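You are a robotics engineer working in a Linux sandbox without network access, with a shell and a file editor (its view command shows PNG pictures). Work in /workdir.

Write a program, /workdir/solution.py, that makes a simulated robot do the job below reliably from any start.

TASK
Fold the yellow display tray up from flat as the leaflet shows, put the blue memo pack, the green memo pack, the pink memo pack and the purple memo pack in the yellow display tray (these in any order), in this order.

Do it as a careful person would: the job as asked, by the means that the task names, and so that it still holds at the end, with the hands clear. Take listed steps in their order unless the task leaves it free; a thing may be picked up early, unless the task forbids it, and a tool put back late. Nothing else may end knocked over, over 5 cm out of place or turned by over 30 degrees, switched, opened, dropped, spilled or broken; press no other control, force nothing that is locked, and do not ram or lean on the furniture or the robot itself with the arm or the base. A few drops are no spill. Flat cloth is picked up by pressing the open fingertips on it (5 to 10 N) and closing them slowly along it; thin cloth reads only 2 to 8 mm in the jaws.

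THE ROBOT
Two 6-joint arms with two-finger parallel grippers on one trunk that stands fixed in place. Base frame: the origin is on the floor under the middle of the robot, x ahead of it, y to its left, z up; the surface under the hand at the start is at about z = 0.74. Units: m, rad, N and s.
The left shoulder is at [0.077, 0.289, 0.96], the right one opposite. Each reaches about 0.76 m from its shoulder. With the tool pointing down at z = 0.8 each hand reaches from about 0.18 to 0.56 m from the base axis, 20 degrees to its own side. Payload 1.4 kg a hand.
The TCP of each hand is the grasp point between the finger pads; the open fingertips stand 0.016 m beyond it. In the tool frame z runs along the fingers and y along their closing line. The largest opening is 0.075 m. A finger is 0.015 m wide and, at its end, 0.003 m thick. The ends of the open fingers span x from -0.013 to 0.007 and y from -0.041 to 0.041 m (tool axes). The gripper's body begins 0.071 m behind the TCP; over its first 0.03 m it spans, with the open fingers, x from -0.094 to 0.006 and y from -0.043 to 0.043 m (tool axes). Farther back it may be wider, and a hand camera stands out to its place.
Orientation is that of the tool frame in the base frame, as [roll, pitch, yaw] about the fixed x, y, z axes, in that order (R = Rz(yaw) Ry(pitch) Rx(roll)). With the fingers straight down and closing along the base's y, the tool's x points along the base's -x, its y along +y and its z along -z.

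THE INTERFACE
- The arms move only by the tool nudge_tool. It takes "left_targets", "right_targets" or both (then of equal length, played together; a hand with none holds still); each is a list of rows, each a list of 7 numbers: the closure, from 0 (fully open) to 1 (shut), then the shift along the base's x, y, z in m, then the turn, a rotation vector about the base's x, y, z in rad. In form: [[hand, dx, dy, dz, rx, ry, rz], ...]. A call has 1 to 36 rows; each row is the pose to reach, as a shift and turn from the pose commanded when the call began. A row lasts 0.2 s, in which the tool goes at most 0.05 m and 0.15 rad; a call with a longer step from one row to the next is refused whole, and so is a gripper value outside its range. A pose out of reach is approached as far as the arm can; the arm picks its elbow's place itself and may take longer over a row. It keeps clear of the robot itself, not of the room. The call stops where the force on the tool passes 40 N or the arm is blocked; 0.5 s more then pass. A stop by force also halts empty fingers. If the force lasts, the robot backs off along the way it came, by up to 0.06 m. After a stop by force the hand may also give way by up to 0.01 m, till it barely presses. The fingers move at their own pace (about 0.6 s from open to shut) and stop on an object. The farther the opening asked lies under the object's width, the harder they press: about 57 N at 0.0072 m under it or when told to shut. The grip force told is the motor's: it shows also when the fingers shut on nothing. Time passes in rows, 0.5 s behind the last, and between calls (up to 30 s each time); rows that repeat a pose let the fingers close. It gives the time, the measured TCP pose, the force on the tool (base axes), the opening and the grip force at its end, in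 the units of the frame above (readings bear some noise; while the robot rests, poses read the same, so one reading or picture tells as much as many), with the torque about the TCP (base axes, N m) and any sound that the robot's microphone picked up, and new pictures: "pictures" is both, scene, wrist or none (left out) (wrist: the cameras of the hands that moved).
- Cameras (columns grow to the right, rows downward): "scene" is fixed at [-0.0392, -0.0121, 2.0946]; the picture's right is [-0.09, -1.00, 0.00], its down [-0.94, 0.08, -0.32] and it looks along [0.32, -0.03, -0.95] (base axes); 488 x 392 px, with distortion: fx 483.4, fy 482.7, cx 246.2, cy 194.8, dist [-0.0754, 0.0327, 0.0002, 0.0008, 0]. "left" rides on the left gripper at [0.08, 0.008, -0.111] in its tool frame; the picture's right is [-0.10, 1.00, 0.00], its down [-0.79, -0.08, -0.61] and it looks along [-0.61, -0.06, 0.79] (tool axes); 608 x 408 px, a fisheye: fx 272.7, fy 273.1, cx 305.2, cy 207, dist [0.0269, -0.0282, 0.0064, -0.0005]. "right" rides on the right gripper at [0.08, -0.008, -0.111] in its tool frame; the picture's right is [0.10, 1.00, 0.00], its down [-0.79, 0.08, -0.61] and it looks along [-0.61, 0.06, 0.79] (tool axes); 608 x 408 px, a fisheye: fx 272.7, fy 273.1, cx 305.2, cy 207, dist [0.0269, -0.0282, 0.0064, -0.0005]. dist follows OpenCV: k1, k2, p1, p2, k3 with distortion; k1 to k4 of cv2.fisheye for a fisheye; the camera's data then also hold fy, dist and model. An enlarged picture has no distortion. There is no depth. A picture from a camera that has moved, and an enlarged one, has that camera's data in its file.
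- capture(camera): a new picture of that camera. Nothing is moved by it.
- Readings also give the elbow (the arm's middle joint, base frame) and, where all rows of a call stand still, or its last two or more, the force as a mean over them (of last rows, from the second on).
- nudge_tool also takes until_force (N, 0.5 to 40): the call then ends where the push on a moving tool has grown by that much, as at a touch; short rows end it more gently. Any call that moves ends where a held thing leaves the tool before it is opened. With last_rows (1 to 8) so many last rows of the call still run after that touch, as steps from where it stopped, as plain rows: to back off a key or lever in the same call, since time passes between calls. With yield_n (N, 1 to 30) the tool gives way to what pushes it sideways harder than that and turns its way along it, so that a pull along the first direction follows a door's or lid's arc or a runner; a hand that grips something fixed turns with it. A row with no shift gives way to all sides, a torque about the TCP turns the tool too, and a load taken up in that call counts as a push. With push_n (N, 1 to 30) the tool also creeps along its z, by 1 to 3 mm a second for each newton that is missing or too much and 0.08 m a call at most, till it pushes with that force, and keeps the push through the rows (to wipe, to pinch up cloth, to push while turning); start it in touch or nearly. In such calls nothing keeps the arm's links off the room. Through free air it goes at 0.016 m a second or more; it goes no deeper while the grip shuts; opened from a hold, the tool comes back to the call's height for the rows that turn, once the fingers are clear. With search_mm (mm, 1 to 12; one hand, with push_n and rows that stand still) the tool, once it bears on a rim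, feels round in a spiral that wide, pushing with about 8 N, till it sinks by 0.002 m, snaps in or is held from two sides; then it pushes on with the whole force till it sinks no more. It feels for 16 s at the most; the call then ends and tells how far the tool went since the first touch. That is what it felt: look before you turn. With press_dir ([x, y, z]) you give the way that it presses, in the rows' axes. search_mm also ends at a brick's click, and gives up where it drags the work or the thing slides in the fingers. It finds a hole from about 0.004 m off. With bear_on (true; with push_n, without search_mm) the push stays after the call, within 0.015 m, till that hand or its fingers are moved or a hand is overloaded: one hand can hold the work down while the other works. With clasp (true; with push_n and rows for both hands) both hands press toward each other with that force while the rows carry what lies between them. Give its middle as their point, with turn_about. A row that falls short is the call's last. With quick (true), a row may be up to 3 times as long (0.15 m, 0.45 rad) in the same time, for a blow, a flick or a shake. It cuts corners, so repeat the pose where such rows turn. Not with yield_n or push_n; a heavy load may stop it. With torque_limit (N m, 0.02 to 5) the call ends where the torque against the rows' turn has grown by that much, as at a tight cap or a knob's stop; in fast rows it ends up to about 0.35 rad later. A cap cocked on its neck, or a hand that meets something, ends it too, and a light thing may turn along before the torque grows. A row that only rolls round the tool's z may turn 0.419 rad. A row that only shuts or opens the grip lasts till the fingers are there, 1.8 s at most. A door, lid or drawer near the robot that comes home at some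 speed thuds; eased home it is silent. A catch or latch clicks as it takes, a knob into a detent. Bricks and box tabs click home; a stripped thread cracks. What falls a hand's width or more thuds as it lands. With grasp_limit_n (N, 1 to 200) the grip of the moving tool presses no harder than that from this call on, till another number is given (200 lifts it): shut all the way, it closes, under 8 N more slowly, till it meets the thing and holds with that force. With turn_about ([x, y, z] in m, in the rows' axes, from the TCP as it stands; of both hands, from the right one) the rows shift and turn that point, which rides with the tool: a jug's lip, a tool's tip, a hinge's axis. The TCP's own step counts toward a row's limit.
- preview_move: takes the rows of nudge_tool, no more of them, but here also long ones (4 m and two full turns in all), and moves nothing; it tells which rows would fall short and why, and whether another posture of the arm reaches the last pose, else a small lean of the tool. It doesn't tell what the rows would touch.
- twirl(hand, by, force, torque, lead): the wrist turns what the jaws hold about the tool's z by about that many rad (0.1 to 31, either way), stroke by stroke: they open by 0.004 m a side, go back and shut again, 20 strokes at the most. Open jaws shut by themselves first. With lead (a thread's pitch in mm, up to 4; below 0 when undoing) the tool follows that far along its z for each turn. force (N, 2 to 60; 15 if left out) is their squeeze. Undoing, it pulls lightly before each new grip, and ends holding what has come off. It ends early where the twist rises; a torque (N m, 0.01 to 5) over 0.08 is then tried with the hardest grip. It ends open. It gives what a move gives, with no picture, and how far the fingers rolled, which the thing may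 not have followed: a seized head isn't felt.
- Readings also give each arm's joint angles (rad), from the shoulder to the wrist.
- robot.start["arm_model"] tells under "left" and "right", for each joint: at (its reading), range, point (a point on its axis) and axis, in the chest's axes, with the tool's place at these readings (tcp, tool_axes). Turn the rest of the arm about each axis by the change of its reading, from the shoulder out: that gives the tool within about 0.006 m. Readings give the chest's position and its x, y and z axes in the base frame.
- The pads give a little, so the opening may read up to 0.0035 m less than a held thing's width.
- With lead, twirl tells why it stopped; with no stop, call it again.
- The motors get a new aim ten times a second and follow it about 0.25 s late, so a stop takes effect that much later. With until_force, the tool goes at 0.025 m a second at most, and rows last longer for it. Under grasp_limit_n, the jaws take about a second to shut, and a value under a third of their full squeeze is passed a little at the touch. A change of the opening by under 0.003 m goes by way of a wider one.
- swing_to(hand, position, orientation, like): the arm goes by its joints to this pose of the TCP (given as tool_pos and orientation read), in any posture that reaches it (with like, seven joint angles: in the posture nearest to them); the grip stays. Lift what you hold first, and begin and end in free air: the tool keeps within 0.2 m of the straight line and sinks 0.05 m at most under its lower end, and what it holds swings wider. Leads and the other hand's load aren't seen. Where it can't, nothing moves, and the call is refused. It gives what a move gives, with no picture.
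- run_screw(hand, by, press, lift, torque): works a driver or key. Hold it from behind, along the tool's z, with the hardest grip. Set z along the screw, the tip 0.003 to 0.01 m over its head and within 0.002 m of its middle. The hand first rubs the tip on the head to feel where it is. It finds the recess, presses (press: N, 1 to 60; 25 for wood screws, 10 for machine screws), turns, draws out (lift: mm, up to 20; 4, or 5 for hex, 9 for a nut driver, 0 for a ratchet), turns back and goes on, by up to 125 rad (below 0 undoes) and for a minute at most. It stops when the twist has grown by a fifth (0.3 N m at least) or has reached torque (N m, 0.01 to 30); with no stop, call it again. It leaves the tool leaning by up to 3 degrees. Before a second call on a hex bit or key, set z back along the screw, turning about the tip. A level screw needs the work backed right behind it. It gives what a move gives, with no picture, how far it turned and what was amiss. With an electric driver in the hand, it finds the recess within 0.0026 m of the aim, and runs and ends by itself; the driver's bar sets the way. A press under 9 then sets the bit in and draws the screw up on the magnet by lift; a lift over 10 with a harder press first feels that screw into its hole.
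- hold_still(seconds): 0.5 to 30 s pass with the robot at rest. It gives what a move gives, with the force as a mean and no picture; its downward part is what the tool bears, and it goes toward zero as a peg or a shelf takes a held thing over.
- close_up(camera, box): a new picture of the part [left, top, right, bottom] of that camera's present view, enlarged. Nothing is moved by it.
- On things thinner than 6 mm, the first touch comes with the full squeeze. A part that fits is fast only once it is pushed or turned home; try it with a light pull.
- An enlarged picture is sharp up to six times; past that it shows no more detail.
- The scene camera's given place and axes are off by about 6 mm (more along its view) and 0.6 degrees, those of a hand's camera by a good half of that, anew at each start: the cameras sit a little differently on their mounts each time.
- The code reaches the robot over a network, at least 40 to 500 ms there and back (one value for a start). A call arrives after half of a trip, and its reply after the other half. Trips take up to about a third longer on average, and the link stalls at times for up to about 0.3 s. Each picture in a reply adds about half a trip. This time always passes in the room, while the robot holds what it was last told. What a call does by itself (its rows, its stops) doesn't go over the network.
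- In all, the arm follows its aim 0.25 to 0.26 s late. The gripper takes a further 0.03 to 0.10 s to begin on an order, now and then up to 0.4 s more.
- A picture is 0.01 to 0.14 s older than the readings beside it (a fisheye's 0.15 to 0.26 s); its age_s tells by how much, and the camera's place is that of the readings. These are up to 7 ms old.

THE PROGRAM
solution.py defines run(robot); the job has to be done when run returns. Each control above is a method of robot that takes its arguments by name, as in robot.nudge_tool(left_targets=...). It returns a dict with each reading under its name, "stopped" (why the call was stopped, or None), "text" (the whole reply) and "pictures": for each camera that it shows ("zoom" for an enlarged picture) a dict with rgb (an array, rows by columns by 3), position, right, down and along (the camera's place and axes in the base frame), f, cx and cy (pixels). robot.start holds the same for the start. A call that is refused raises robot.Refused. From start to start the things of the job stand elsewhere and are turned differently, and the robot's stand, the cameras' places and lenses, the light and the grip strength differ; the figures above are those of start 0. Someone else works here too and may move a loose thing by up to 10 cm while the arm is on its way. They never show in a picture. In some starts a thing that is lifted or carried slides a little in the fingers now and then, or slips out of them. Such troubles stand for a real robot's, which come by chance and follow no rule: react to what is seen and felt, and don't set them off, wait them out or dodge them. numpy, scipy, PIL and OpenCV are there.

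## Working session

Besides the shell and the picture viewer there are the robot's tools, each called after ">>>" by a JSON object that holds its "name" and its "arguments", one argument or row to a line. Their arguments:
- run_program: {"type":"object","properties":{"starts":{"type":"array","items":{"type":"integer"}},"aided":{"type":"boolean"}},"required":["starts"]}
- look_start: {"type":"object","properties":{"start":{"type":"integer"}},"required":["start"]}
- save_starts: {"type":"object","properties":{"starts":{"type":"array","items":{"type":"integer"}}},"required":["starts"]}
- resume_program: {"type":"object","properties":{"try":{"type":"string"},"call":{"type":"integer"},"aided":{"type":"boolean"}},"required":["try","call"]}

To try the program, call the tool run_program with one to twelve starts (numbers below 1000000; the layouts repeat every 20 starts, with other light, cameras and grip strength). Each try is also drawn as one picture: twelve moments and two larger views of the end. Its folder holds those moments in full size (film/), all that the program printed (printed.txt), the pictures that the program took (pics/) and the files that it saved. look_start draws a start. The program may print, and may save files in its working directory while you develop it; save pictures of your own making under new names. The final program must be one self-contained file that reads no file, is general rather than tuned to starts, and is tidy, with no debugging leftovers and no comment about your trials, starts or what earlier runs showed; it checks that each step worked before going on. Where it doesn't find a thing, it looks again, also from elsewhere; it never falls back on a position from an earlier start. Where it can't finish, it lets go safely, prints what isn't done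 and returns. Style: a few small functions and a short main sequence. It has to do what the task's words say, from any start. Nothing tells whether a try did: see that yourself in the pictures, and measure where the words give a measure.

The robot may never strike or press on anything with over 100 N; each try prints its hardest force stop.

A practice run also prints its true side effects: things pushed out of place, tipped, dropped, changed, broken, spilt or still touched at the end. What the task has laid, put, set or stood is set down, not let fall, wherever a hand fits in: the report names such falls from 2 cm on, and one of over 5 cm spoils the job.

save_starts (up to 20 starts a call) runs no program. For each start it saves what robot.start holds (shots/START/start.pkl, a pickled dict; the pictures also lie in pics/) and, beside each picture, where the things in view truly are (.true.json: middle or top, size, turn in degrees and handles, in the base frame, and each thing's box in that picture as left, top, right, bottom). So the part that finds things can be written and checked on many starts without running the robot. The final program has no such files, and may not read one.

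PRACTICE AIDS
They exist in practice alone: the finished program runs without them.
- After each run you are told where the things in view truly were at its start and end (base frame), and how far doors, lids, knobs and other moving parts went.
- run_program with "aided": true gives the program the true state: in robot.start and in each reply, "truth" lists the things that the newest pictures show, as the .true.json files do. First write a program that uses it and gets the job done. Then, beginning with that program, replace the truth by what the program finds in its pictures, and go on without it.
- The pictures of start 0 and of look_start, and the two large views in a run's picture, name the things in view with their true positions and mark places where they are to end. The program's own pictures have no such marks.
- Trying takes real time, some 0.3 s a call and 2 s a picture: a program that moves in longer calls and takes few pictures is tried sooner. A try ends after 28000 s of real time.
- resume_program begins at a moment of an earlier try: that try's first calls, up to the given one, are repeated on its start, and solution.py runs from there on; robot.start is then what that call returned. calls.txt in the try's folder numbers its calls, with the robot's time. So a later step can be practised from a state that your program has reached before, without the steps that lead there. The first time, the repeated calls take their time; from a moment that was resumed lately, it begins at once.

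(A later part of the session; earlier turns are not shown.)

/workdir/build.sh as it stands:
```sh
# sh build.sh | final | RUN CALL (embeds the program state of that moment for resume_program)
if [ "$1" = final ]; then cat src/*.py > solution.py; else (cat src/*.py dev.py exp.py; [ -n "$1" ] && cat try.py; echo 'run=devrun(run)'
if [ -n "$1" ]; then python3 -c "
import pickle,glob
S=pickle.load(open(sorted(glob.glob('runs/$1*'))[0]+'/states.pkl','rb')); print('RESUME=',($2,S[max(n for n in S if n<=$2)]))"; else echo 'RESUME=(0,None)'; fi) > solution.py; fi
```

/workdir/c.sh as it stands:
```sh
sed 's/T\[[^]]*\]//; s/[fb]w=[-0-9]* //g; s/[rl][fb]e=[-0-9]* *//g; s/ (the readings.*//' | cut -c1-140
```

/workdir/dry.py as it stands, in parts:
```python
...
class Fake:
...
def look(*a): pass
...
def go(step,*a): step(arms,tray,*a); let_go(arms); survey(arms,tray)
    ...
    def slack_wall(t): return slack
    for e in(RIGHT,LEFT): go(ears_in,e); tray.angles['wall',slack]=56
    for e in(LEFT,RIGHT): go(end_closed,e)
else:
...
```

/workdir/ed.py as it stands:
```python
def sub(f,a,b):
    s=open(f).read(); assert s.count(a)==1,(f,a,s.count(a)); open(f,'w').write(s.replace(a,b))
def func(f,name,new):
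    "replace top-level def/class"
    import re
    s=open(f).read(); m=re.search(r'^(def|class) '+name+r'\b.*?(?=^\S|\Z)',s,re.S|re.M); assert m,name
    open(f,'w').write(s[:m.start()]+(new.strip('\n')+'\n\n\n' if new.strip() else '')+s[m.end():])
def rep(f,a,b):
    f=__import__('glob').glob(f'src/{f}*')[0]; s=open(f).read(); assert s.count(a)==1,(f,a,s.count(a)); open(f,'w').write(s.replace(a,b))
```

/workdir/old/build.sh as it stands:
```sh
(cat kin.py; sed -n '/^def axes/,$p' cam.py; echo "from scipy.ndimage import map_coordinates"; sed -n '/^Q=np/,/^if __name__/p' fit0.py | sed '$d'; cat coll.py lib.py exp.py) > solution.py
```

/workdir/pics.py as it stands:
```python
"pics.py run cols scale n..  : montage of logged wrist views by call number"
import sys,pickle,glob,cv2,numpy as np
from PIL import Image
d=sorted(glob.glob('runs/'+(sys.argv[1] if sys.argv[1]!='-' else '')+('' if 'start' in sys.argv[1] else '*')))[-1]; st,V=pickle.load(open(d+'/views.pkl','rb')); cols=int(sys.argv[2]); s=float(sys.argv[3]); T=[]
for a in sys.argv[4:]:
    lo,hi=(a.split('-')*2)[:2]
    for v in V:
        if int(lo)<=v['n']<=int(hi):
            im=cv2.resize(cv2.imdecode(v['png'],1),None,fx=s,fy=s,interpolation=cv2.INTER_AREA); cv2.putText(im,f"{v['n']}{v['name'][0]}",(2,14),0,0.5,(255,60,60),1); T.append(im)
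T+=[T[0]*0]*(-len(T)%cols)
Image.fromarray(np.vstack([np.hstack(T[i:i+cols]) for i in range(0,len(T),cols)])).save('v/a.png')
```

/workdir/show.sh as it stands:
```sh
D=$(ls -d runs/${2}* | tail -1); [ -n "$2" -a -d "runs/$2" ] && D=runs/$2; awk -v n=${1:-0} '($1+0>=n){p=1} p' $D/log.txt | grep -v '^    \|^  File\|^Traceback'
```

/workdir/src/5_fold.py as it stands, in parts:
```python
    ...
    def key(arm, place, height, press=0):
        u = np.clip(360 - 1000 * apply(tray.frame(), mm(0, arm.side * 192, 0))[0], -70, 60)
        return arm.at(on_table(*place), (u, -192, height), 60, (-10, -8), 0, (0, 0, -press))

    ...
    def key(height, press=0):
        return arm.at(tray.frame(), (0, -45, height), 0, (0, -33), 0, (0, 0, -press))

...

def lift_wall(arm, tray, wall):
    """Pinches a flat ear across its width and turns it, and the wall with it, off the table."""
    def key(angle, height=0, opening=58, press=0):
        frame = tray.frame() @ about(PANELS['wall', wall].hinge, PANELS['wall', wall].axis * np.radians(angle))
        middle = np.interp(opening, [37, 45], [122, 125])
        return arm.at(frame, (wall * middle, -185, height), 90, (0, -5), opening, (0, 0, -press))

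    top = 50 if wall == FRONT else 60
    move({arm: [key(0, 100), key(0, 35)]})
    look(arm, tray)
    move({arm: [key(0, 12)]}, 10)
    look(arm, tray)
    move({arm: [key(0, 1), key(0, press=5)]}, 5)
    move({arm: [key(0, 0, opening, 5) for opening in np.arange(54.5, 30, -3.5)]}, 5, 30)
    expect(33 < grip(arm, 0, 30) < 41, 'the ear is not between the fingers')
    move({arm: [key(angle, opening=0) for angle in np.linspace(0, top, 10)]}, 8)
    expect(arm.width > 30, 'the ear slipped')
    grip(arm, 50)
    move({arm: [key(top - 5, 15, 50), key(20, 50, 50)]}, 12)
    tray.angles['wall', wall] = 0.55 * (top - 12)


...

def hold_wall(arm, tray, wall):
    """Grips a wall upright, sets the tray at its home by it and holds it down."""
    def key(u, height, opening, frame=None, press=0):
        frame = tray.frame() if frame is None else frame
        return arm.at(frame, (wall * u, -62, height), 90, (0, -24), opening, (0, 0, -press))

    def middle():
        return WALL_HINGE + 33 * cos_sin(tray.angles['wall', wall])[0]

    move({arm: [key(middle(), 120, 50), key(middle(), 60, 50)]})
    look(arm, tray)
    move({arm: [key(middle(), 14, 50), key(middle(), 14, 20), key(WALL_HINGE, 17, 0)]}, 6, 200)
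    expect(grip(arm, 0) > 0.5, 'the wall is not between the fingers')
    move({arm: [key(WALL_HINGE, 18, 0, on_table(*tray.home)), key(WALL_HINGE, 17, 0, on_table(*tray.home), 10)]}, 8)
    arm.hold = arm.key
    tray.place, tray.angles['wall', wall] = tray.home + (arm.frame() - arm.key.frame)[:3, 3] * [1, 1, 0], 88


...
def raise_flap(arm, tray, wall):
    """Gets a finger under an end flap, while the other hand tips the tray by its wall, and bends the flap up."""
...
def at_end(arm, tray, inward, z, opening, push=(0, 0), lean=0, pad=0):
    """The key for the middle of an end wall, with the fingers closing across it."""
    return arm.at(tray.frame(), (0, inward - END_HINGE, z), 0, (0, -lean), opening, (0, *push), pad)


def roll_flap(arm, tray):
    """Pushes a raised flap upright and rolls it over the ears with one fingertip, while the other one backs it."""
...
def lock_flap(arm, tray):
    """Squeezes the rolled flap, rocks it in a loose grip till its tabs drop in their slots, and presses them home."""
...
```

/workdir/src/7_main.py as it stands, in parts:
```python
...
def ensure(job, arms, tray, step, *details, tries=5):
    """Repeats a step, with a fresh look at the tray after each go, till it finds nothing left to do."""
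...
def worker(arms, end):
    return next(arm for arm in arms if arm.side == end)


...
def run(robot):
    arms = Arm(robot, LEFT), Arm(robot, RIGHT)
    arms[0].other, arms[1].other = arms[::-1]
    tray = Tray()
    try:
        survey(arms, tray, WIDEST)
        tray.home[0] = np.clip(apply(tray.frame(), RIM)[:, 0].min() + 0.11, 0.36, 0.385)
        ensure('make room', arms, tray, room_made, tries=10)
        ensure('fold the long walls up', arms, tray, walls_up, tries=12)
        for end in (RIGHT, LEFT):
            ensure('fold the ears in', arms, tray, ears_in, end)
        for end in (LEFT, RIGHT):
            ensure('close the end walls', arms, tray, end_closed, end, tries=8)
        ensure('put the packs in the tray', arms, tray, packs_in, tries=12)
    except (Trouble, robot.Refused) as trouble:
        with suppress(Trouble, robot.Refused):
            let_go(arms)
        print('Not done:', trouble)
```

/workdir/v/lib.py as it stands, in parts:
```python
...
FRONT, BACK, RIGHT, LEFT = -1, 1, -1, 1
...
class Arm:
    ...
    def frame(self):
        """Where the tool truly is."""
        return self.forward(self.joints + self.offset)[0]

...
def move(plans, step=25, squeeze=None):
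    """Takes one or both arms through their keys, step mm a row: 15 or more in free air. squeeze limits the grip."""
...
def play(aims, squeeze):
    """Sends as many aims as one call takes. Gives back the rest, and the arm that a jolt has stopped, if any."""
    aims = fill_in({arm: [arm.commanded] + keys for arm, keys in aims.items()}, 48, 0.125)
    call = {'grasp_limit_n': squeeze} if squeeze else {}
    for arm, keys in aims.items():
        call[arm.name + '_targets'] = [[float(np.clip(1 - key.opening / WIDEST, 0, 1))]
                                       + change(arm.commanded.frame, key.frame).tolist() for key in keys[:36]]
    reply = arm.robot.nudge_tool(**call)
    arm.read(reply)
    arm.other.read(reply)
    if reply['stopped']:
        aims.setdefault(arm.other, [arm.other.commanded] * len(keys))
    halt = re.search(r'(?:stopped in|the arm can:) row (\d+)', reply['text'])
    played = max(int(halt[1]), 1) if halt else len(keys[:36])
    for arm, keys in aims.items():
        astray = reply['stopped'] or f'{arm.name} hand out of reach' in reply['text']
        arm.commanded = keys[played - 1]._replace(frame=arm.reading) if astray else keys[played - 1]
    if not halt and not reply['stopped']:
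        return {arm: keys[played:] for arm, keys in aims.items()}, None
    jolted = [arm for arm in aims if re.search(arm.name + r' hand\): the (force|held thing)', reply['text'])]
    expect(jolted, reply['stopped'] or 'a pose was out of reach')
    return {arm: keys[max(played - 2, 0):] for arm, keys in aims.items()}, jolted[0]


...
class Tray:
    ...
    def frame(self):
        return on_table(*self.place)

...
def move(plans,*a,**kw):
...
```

```bash
cd /workdir && sh show.sh 184 056_start2 | head -36 | sed 's/l[OTI]=[-0-9]* *//g; s/[rl][fb]e=[-0-9]* *//g' | cut -c1-190; grep raise_flap runs/056_start4/log.txt | head -15| sed 's/[rl][fb]e=[-0-9]* *//g' | cut -c1-190; python3 pics.py 056_start2 3 0.8 192 195 196 197 203 204
```

```text
184 let_go:561 L[-0 109 55] e[1 -1 4] F[-1 -1 -2] w20.0 R[99 -69 13] e[2 -0 2] F[-1 -1 -3] w22.1 T[357 7 1] fw=86 bw=86 
185 let_go:562 L[-0 109 83] e[1 -1 -1] F[-0 1 -2] w20.0 R[95 -69 84] e[-1 -1 -1] F[-0 -1 -3] w22.1 T[357 7 1] fw=86 bw=86 
186 survey:541 L[-25 165 170] e[1 -1 0] F[3 -2 -0] w0.0 R[74 -174 170] e[-0 1 0] F[4 3 1] w0.0 T[357 7 1] fw=86 bw=86 
   fit [187, 188] l 440 358 d [-1 -2.4 -0.4] [357 1 -0] fw=86 bw=87 off [1 -0.3 0 -0.2 -0 0.2] dr [1 -6 0 -2 2 -0]
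   fit [187, 188] l 433 332 d [-0 -0.4 -0.6] [357 0 -0] fw=86 bw=88 off [1.1 -0.1 0 -0.3 -0 0.4] dr [1 -6 0 -2 2 -0]
## end_closed (1,) done 188
189 hold_wall:671 L[98 63 58] e[-2 1 -2] F[0 -0 1] w49.9 T[357 7 1] fw=86 bw=86 
   fit [190] l 150 109 d [0.7 3.4 -1.1] [356 -2 0] fw=87 bw=87 off [0.9 -0 0.1 -0 -0.2 0.3]
191 hold_wall:673 L[98 63 15] e[-1 1 -2] F[4 -1 0] w2.1 T[361 7 2] z1 t0 fw=86 bw=89 
192 hold_wall:674 L[98 62 16] e[-1 -0 -1] F[-1 1 -2] w2.1 T[361 6 2] z2 t1 fw=86 bw=89 
193 hold_wall:675 L[98 66 11] e[-5 2 -6] F[-4 2 9] w2.1 T[361 7 1] fw=86 bw=88 
194 raise_flap:706 R[47 -219 47] e[-3 2 -2] F[-1 1 2] w40.0 T[361 7 1] z1 t0 fw=86 bw=88 
   fit [195] r 202 175 d [-2.2 -4.9 1 ] [357 6 1] fw=85 bw=89 off [-1.4 0.2 -0.6 2.8 -1.7 0.6]
196 raise_flap:708 R[50 -222 22] e[0 -0 1] F[-5 -1 2] w40.0 L[105 55 48] e[2 0 1] F[-0 -0 -2] w2.1 T[368 9 1] z26 t5 fw=86 bw=86 
197 raise_flap:709 R[48 -190 31] e[-1 -2 -3] F[4 -2 -3] w40.0 T[367 10 1] z25 t5 fw=86 rO=2 bw=86 
198 raise_flap:710 R[50 -67 103] e[0 14 5] F[-7 -3 -1] w40.0 T[354 11 2] fw=86 rO=6 rT=27 bw=86 
199 raise_flap:711 R[50 -204 134] e[-0 -0 1] F[-1 0 -3] w40.0 T[355 9 2] fw=86 rO=6 rT=27 bw=87 
## end_closed (-1,) went 199
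200 let_go:561 L[93 57 14] e[1 -0 1] F[1 -0 -2] w22.1 R[50 -204 134] e[0 -0 1] F[0 0 -2] w60.0 T[355 9 2] fw=86 rO=6 rT=27 bw=86 
201 let_go:562 L[93 59 86] e[1 2 1] F[1 -1 -3] w22.1 R[51 -204 134] e[1 -0 0] F[5 1 -1] w60.0 T[355 9 2] fw=86 rO=6 rT=27 bw=86 
202 survey:541 L[-24 164 171] e[1 -1 1] F[4 -1 0] w0.0 R[71 -177 172] e[1 -0 2] F[4 2 0] w0.0 T[355 9 2] fw=86 rO=6 rT=27 bw=86 
   fit [203, 204] l 422 312 d [-0.6 5.7 3.3] [354 -0 1] fw=86 rO=22 bw=86 off [0.5 -0.6 -0.1 0.3 -0.9 0.6] dr [1 -7 -1 -2 2 1]
   fit [203, 204] l 424 304 d [-0.1 0.6 0.1] [353 -2 1] fw=86 rO=22 bw=85 off [0.6 -0.6 -0.1 0.2 -1.1 0.5] dr [1 -7 -1 -2 2 1]
205 hold_wall:671 L[100 63 59] e[-1 1 -1] F[1 -0 1] w50.6 T[355 9 2] fw=86 rO=6 rT=27 bw=86 
   fit [206] l 164 115 d [-1 0.9 -4 ] [355 -0 1] fw=85 rO=19 bw=86 off [0.7 -0.3 0.1 -0.1 -0.1 0.3]
207 hold_wall:673 L[99 63 16] e[0 1 -1] F[5 -2 -2] w2.1 T[357 9 2] z2 t1 fw=86 rO=6 rT=27 bw=88 
208 hold_wall:674 L[96 62 16] e[-3 0 -1] F[4 -2 -3] w2.1 T[356 9 2] z2 t1 fw=86 rO=6 rT=27 bw=88 
209 hold_wall:675 L[100 62 11] e[-5 1 -6] F[-4 1 11] w2.1 T[358 8 1] fw=86 rO=6 rT=27 bw=88 
210 raise_flap:706 R[49 -220 48] e[-1 1 -0] F[-0 -1 1] w39.7 T[358 8 1] z1 t0 fw=86 rO=6 rT=27 bw=88 
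   fit [211] r 169 150 d [0 -2.7 -0.1] [356 4 0] fw=85 rO=21 bw=86 off [-1.9 -0.3 -0.9 3.8 -1 0.4]
212 raise_flap:708 R[51 -222 23] e[1 -0 3] F[0 -1 3] w39.7 L[103 62 43] e[0 4 -4] F[0 0 -4] w2.1 T[363 15 1] z20 t4 fw=86 rT=17 rI=-2 bw=86 
213 raise_flap:709 R[49 -189 32] e[-1 -1 -2] F[3 -0 -2] w39.7 T[366 16 1] z23 t5 fw=86 rO=5 rT=20 rI=-2 bw=86 
214 raise_flap:710 R[50 -67 102] e[0 14 3] F[-6 -3 -1] w39.7 T[351 13 2] z1 t0 fw=86 rO=7 rT=30 bw=86 
215 raise_flap:711 R[49 -203 133] e[-1 0 0] F[-1 -0 -2] w39.7 T[351 13 2] fw=86 rO=7 rT=30 bw=86 
## end_closed (-1,) went 215
216 let_go:561 L[91 62 13] e[1 -1 1] F[3 -1 -1] w22.1 R[49 -204 134] e[0 -0 1] F[0 1 -2] w59.7 T[351 13 1] fw=86 rO=7 rT=30 bw=86 
204 raise_flap:706 L[53 223 48] e[3 2 -0] F[1 0 2] w39.8 T[382 9 1] z1 t0 fw=75 bw=90 
206 raise_flap:708 L[53 222 21] e[3 1 1] F[-4 -2 2] w39.8 R[97 -65 47] e[1 -1 0] F[1 1 -4] w2.8 T[382 6 2] z14 t8 fw=75 bw=83 
207 raise_flap:709 L[49 193 30] e[-1 5 -3] F[5 3 -4] w39.8 T[383 6 1] z14 t8 fw=75 bw=83 lO=3
208 raise_flap:710 L[49 81 100] e[-1 -1 2] F[-7 5 0] w39.8 T[372 3 1] z1 t0 fw=75 bw=88 lO=91 lT=10 lI=8
209 raise_flap:711 L[50 205 133] e[0 1 -0] F[0 -1 -3] w39.8 T[372 3 1] fw=75 bw=88 lO=45
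242 raise_flap:706 R[42 -223 44] e[-8 -2 -5] F[-0 -0 2] w40.0 T[378 6 2] z1 t0 fw=86 bw=90 lO=89 lT=95 lI=84
244 raise_flap:708 R[46 -224 17] e[-4 -3 -3] F[-4 -1 1] w40.0 L[99 60 47] e[1 3 0] F[-0 1 -3] w2.2 T[378 8 2] z28 t1 fw=86 bw=90 lO=89 lT=95 lI=84
245 raise_flap:709 R[42 -191 28] e[-8 -3 -6] F[5 -2 -2] w40.0 T[377 8 2] z28 t1 fw=86 bw=90 lO=89 lT=95 lI=84
246 raise_flap:710 R[50 -69 99] e[-1 12 -0] F[-5 -3 -0] w40.0 T[369 10 2] z2 t1 fw=86 rO=5 rT=32 bw=89 lO=89 lT=95 lI=84
247 raise_flap:711 R[47 -206 128] e[-3 -2 -4] F[-1 1 -2] w40.0 T[369 10 2] z1 t0 fw=86 rO=5 rT=32 bw=89 lO=89 lT=95 lI=84
258 raise_flap:706 R[46 -222 46] e[-4 -1 -2] F[1 -1 2] w40.0 T[372 11 2] z1 t0 fw=86 rO=5 rT=32 bw=90 lO=89 lT=95 lI=84
260 raise_flap:708 R[48 -224 21] e[-2 -3 1] F[-1 -1 4] w40.0 L[94 61 41] e[-5 3 -6] F[-0 0 -4] w2.2 T[367 13 2] z20 t3 fw=86 rO=-3 rT=18 rI=-2 bw=86 lO=89 lT=95 lI=84
261 raise_flap:709 R[43 -190 28] e[-7 -2 -5] F[4 -2 -2] w40.0 T[368 13 2] z22 t3 fw=86 rO=2 rT=23 rI=-2 bw=86 lO=89 lT=95 lI=84
262 raise_flap:710 R[51 -66 101] e[1 15 2] F[-5 -2 -0] w40.0 T[358 13 2] z1 t0 fw=86 rO=4 rT=34 bw=86 lO=89 lT=95 lI=84
263 raise_flap:711 R[49 -205 131] e[-1 -1 -2] F[-0 1 -2] w40.0 T[359 13 2] z1 t0 fw=86 rO=4 rT=34 bw=86 lO=89 lT=95 lI=84
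```

```bash
cd /workdir && for r in 4 5 9; do echo == $r; grep "lift_wall\|!!.*right\|TROUBLE" runs/056_start$r/log.txt | grep -v ":607\|:609" | sed 's/ (the readings.*//; s/; the comm.*//; s/lift_wall//; s/nudge_tool//' | cut -c1-130 | head -24; done
```

```text
== 4
73 :610 R[-129 -185 33] e[-4 -0 -2] F[0 -0 2] w58.0 T[383 -7 1] 
75 :612 R[-125 -187 13] e[-0 -2 1] F[2 -0 2] w58.0 T[383 -7 1] 
77 :614 R[-128 -188 2] e[-2 -3 2] F[1 -0 12] w57.7 T[383 -7 1] 
78 :615 R[-127 -188 1] e[-4 -3 1] F[-5 -2 8] w36.7 T[381 -8 0] 
79 :616 R[-127 -189 1] e[-5 -4 1] F[-3 3 12] w36.7 T[381 -8 0] 
80 :617 R[-118 -188 20] e[-3 -3 2] F[-5 -3 3] w36.7 T[381 -8 0] fw=49 rfe=4
81 :619 R[-116 -184 23] e[-1 1 5] F[-3 -1 3] w49.6 T[381 -8 0] fw=20
82 :620 R[-106 -186 53] e[1 -1 -3] F[4 1 -1] w49.8 T[381 -8 0] fw=20
97 :610 R[127 -187 31] e[2 -2 -4] F[1 1 1] w57.7 T[381 -8 0] fw=80 rfe=-5 lfe=-5
99 :612 R[128 -186 12] e[3 -1 0] F[-4 -2 1] w57.7 T[381 -8 0] fw=80 rfe=-5 lfe=-5
101 :614 R[125 -185 2] e[0 0 2] F[3 -1 11] w57.7 T[381 -8 0] fw=80 rfe=-5 lfe=-5
102 :615 R[121 -186 4] e[-1 -1 4] F[4 2 6] w34.7 T[381 -8 0] fw=80 rfe=-5 lfe=-5
103 :616 R[117 -185 2] e[-5 0 2] F[-0 -0 10] w0.0 T[382 -8 0] fw=80 rfe=-5 lfe=-5
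## TROUBLE walls_up Trouble('the ear is not between the fingers')
112 :610 R[126 -183 34] e[1 2 -1] F[-0 1 2] w57.7 T[382 -7 0] fw=80 rfe=-5 lfe=-5
114 :612 R[128 -187 13] e[3 -2 1] F[0 -1 2] w57.7 T[382 -7 0] fw=80 rfe=-5 lfe=-5
116 :614 R[129 -184 0] e[3 1 0] F[1 -1 9] w57.4 T[382 -7 0] fw=80 rfe=-5 lfe=-5
117 :615 R[122 -186 3] e[0 -1 3] F[5 1 4] w37.0 T[381 -7 0] fw=80 rfe=-5 lfe=-5
118 :616 R[121 -185 1] e[-1 -0 1] F[-6 -3 8] w37.0 T[381 -7 0] fw=80 rfe=-5 lfe=-5
  !! 119  ['stopped in row 22 (right hand): the held thing left the tool
120 :617 R[113 -184 21] e[1 1 1] F[2 -0 1] w0.0 T[383 -8 0] fw=80 rfe=-5 lfe=-5 bw=20
## TROUBLE walls_up Trouble('the ear slipped')
129 :610 R[126 -182 37] e[2 2 2] F[0 0 1] w57.7 T[383 -3 0] fw=80 rfe=-5 lfe=-5 bw=20
131 :612 R[128 -185 13] e[3 -0 1] F[-4 -1 1] w57.7 T[383 -3 0] fw=80 rfe=-5 lfe=-5 bw=20
== 5
61 :610 R[-129 -186 34] e[-4 -1 -1] F[-0 1 2] w58.1 T[371 -3 -1] 
63 :612 R[-126 -184 10] e[-1 1 -2] F[1 -1 2] w58.1 T[371 -3 -1] 
65 :614 R[-125 -187 4] e[-0 -2 4] F[-1 2 13] w57.8 T[371 -3 -1] 
66 :615 R[-122 -186 2] e[-0 -1 2] F[-4 -1 8] w37.1 T[371 -3 -1] 
67 :616 R[-122 -186 2] e[-0 -1 2] F[-2 2 13] w37.1 T[371 -3 -1] 
68 :617 R[-118 -187 21] e[-3 -2 2] F[-7 -1 3] w37.1 T[371 -3 -1] fw=49
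69 :619 R[-120 -186 25] e[-5 -1 7] F[-4 -1 3] w49.6 T[370 -3 -1] fw=21
70 :620 R[-105 -186 56] e[2 -1 0] F[4 1 -0] w50.0 T[370 -3 -1] fw=21
85 :610 R[124 -188 31] e[-1 -3 -4] F[1 0 1] w58.1 T[371 -3 -1] fw=82 rfe=-10 lfe=-10
87 :612 R[125 -185 11] e[-0 0 -1] F[-0 1 2] w58.1 T[371 -3 -1] fw=82 rfe=-10 lfe=-10
89 :614 R[125 -183 3] e[-0 2 3] F[1 1 10] w57.8 T[371 -3 -1] fw=82 rfe=-10 lfe=-10
  !! 90  ['stopped in row 6 (right hand): the force on the tool passed its limit at 40 N
91 :615 R[121 -182 1] e[-1 3 1] F[4 1 4] w37.1 T[370 -3 -1] fw=82 rfe=-10 lfe=-10
92 :616 R[121 -183 0] e[-1 1 0] F[-3 1 8] w37.1 T[370 -3 -1] fw=82 rfe=-10 lfe=-10
  !! 93  ['stopped in row 16 (right hand): the held thing left the tool
94 :617 R[113 -183 24] e[2 1 3] F[1 -0 3] w0.0 T[372 -4 0] fw=81 rfe=-10 lfe=-10 bw=9
## TROUBLE walls_up Trouble('the ear slipped')
103 :610 R[125 -183 34] e[0 2 -1] F[-1 0 1] w57.5 T[371 -2 0] fw=81 rfe=-10 lfe=-10 bw=9
105 :612 R[128 -183 14] e[3 2 2] F[0 -0 2] w57.5 T[371 -2 0] fw=81 rfe=-10 lfe=-10 bw=9
107 :614 R[126 -185 2] e[1 0 2] F[1 -0 8] w57.5 T[371 -2 0] fw=81 rfe=-10 lfe=-10 bw=9
108 :615 R[124 -184 1] e[2 1 1] F[6 1 2] w37.1 T[372 -2 0] fw=81 rfe=-10 lfe=-10 bw=9
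109 :616 R[124 -184 1] e[2 1 1] F[5 0 3] w37.1 T[372 -2 0] fw=81 rfe=-10 lfe=-10 bw=9
110 :617 R[109 -185 22] e[-2 0 2] F[4 1 1] w37.1 T[372 -2 0] fw=81 rfe=-10 lfe=-10 bw=68 rbe=4
111 :619 R[114 -184 30] e[2 1 9] F[-1 -0 2] w50.0 T[372 -3 0] fw=81 rfe=-10 lfe=-10 bw=32
== 9
41 :610 R[-126 -185 34] e[-1 0 -1] F[1 0 2] w58.2 T[356 6 -2] 
43 :612 R[-127 -184 13] e[-2 1 1] F[0 0 2] w58.2 T[356 6 -2] 
45 :614 R[-127 -188 -1] e[-2 -3 -1] F[-1 1 6] w58.2 T[356 6 -2] 
46 :615 R[-124 -186 -2] e[-2 -1 -2] F[-4 -2 4] w36.7 T[354 6 -3] 
47 :616 R[-124 -185 -1] e[-2 -0 -1] F[-1 -1 -2] w36.7 T[354 6 -3] 
48 :617 R[-115 -188 19] e[-0 -3 1] F[-6 -2 2] w36.7 T[354 6 -3] fw=50 rfe=4
49 :619 R[-116 -186 23] e[-0 -1 5] F[-3 -2 2] w50.4 T[354 6 -3] fw=21
50 :620 R[-105 -185 57] e[2 -0 1] F[3 2 -0] w50.7 T[354 6 -3] fw=21
65 :610 R[125 -189 34] e[-0 -4 -1] F[0 0 2] w57.4 T[354 6 -3] fw=81 rfe=-8 lfe=-8
67 :612 R[125 -187 12] e[0 -2 -0] F[-0 -1 3] w57.4 T[354 6 -3] fw=81 rfe=-8 lfe=-8
69 :614 R[125 -184 -0] e[-0 1 -0] F[2 1 10] w57.4 T[354 6 -3] fw=81 rfe=-8 lfe=-8
70 :615 R[122 -183 -1] e[-0 2 -1] F[6 2 3] w36.7 T[354 6 -3] fw=81 rfe=-8 lfe=-8
71 :616 R[122 -186 -1] e[0 -1 -1] F[-1 -0 -1] w36.7 T[354 6 -3] fw=81 rfe=-8 lfe=-8
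  !! 72  ['stopped in row 12 (right hand): the held thing left the tool
73 :617 R[111 -187 21] e[-1 -1 1] F[1 1 2] w0.0 T[355 6 -3] fw=81 rfe=-8 lfe=-8 bw=4
## TROUBLE walls_up Trouble('the ear slipped')
82 :610 R[123 -186 32] e[-1 -1 -3] F[1 1 2] w58.2 T[356 12 -3] fw=81 rfe=-8 lfe=-8 bw=4
84 :612 R[125 -186 12] e[0 -1 -0] F[1 -0 1] w58.2 T[356 12 -3] fw=81 rfe=-8 lfe=-8 bw=4
86 :614 R[123 -188 -1] e[-2 -2 -1] F[3 1 10] w58.2 T[356 12 -3] fw=81 rfe=-8 lfe=-8 bw=4
87 :615 R[122 -186 -2] e[1 -1 -2] F[6 2 2] w36.7 T[357 12 -3] fw=81 rfe=-8 lfe=-8 bw=4
88 :616 R[122 -186 -2] e[0 -1 -2] F[6 1 2] w36.7 T[357 12 -3] fw=81 rfe=-8 lfe=-8 bw=5
89 :617 R[106 -187 21] e[-6 -2 1] F[2 0 1] w36.7 T[356 12 -3] fw=81 rfe=-8 lfe=-8 bw=63 rbe=6
90 :619 R[109 -186 27] e[-2 -1 7] F[-0 -1 2] w50.7 T[356 12 -3] fw=81 rfe=-8 lfe=-8 bw=29
91 :620 R[111 -181 58] e[4 4 2] F[-4 -1 0] w50.7 T[356 12 -3] fw=81 rfe=-8 lfe=-8 bw=29
```

```bash
cd /workdir && cat > e.py <<'E'
from ed import *
func('src/7_main.py','end_closed','''
def flap_up(arms, tray, end):
    if tray.angles['outer', end] > 33:
        return True
    arm, wall = worker(arms, end), slack_wall(tray)
    hold_wall(arm.other, tray, wall, lean=7)
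    raise_flap(arm, tray, wall)


def end_closed(arms, tray, end):
    arm, upright = worker(arms, end), tray.angles['outer', end] > 75
    if upright and end in tray.locked:
        return True
    hold_wall(arm.other, tray, slack_wall(tray))
    move({arm: [at_end(arm, tray, 8, 125, 60)]})
    look(arm, tray)
    if not upright:
        roll_flap(arm, tray)
    lock_flap(arm, tray)
''')
rep('7','''        for end in (LEFT, RIGHT):
''','''        for end in (LEFT, RIGHT):
            ensure('raise the end walls', arms, tray, flap_up, end, tries=8)
        for end in (LEFT, RIGHT):
''')
rep('5','def hold_wall(arm, tray, wall):\n    """Grips a wall upright, sets','def hold_wall(arm, tray, wall, lean=0):\n    """Grips a wall, upright or leaning out, sets')
rep('5',"90, (0, -24), opening","90, (wall * lean, -24), opening")
rep('5',"(wall * u, -62, height)","(wall * (u + lean / 4), -62, height)")
rep('5',"* [1, 1, 0], 88\n","* [1, 1, 0], 88 - lean\n")
rep('5',"    tray.place, tray.angles['wall', wall] = tray.home + (arm.frame() - arm.key.frame)[:3, 3] * [1, 1, 0], 88 - lean\n","    tray.place = tray.home + (arm.frame() - arm.key.frame)[:3, 3] * [1, 1, 0]\n    tray.angles['wall', wall] = 88 - lean\n")
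sub('dry.py',"    for e in(LEFT,RIGHT): go(end_closed,e)","    for e in(LEFT,RIGHT): go(flap_up,e)\n    for e in(LEFT,RIGHT): go(end_closed,e)")
E
PYTHONPATH=. python3 e.py; python3 dry.py .36 1;  python3 dry.py .385 1; python3 dry.py .36 -1; sh build.sh
```

```text
dry ok 
dry ok 
dry ok 
```

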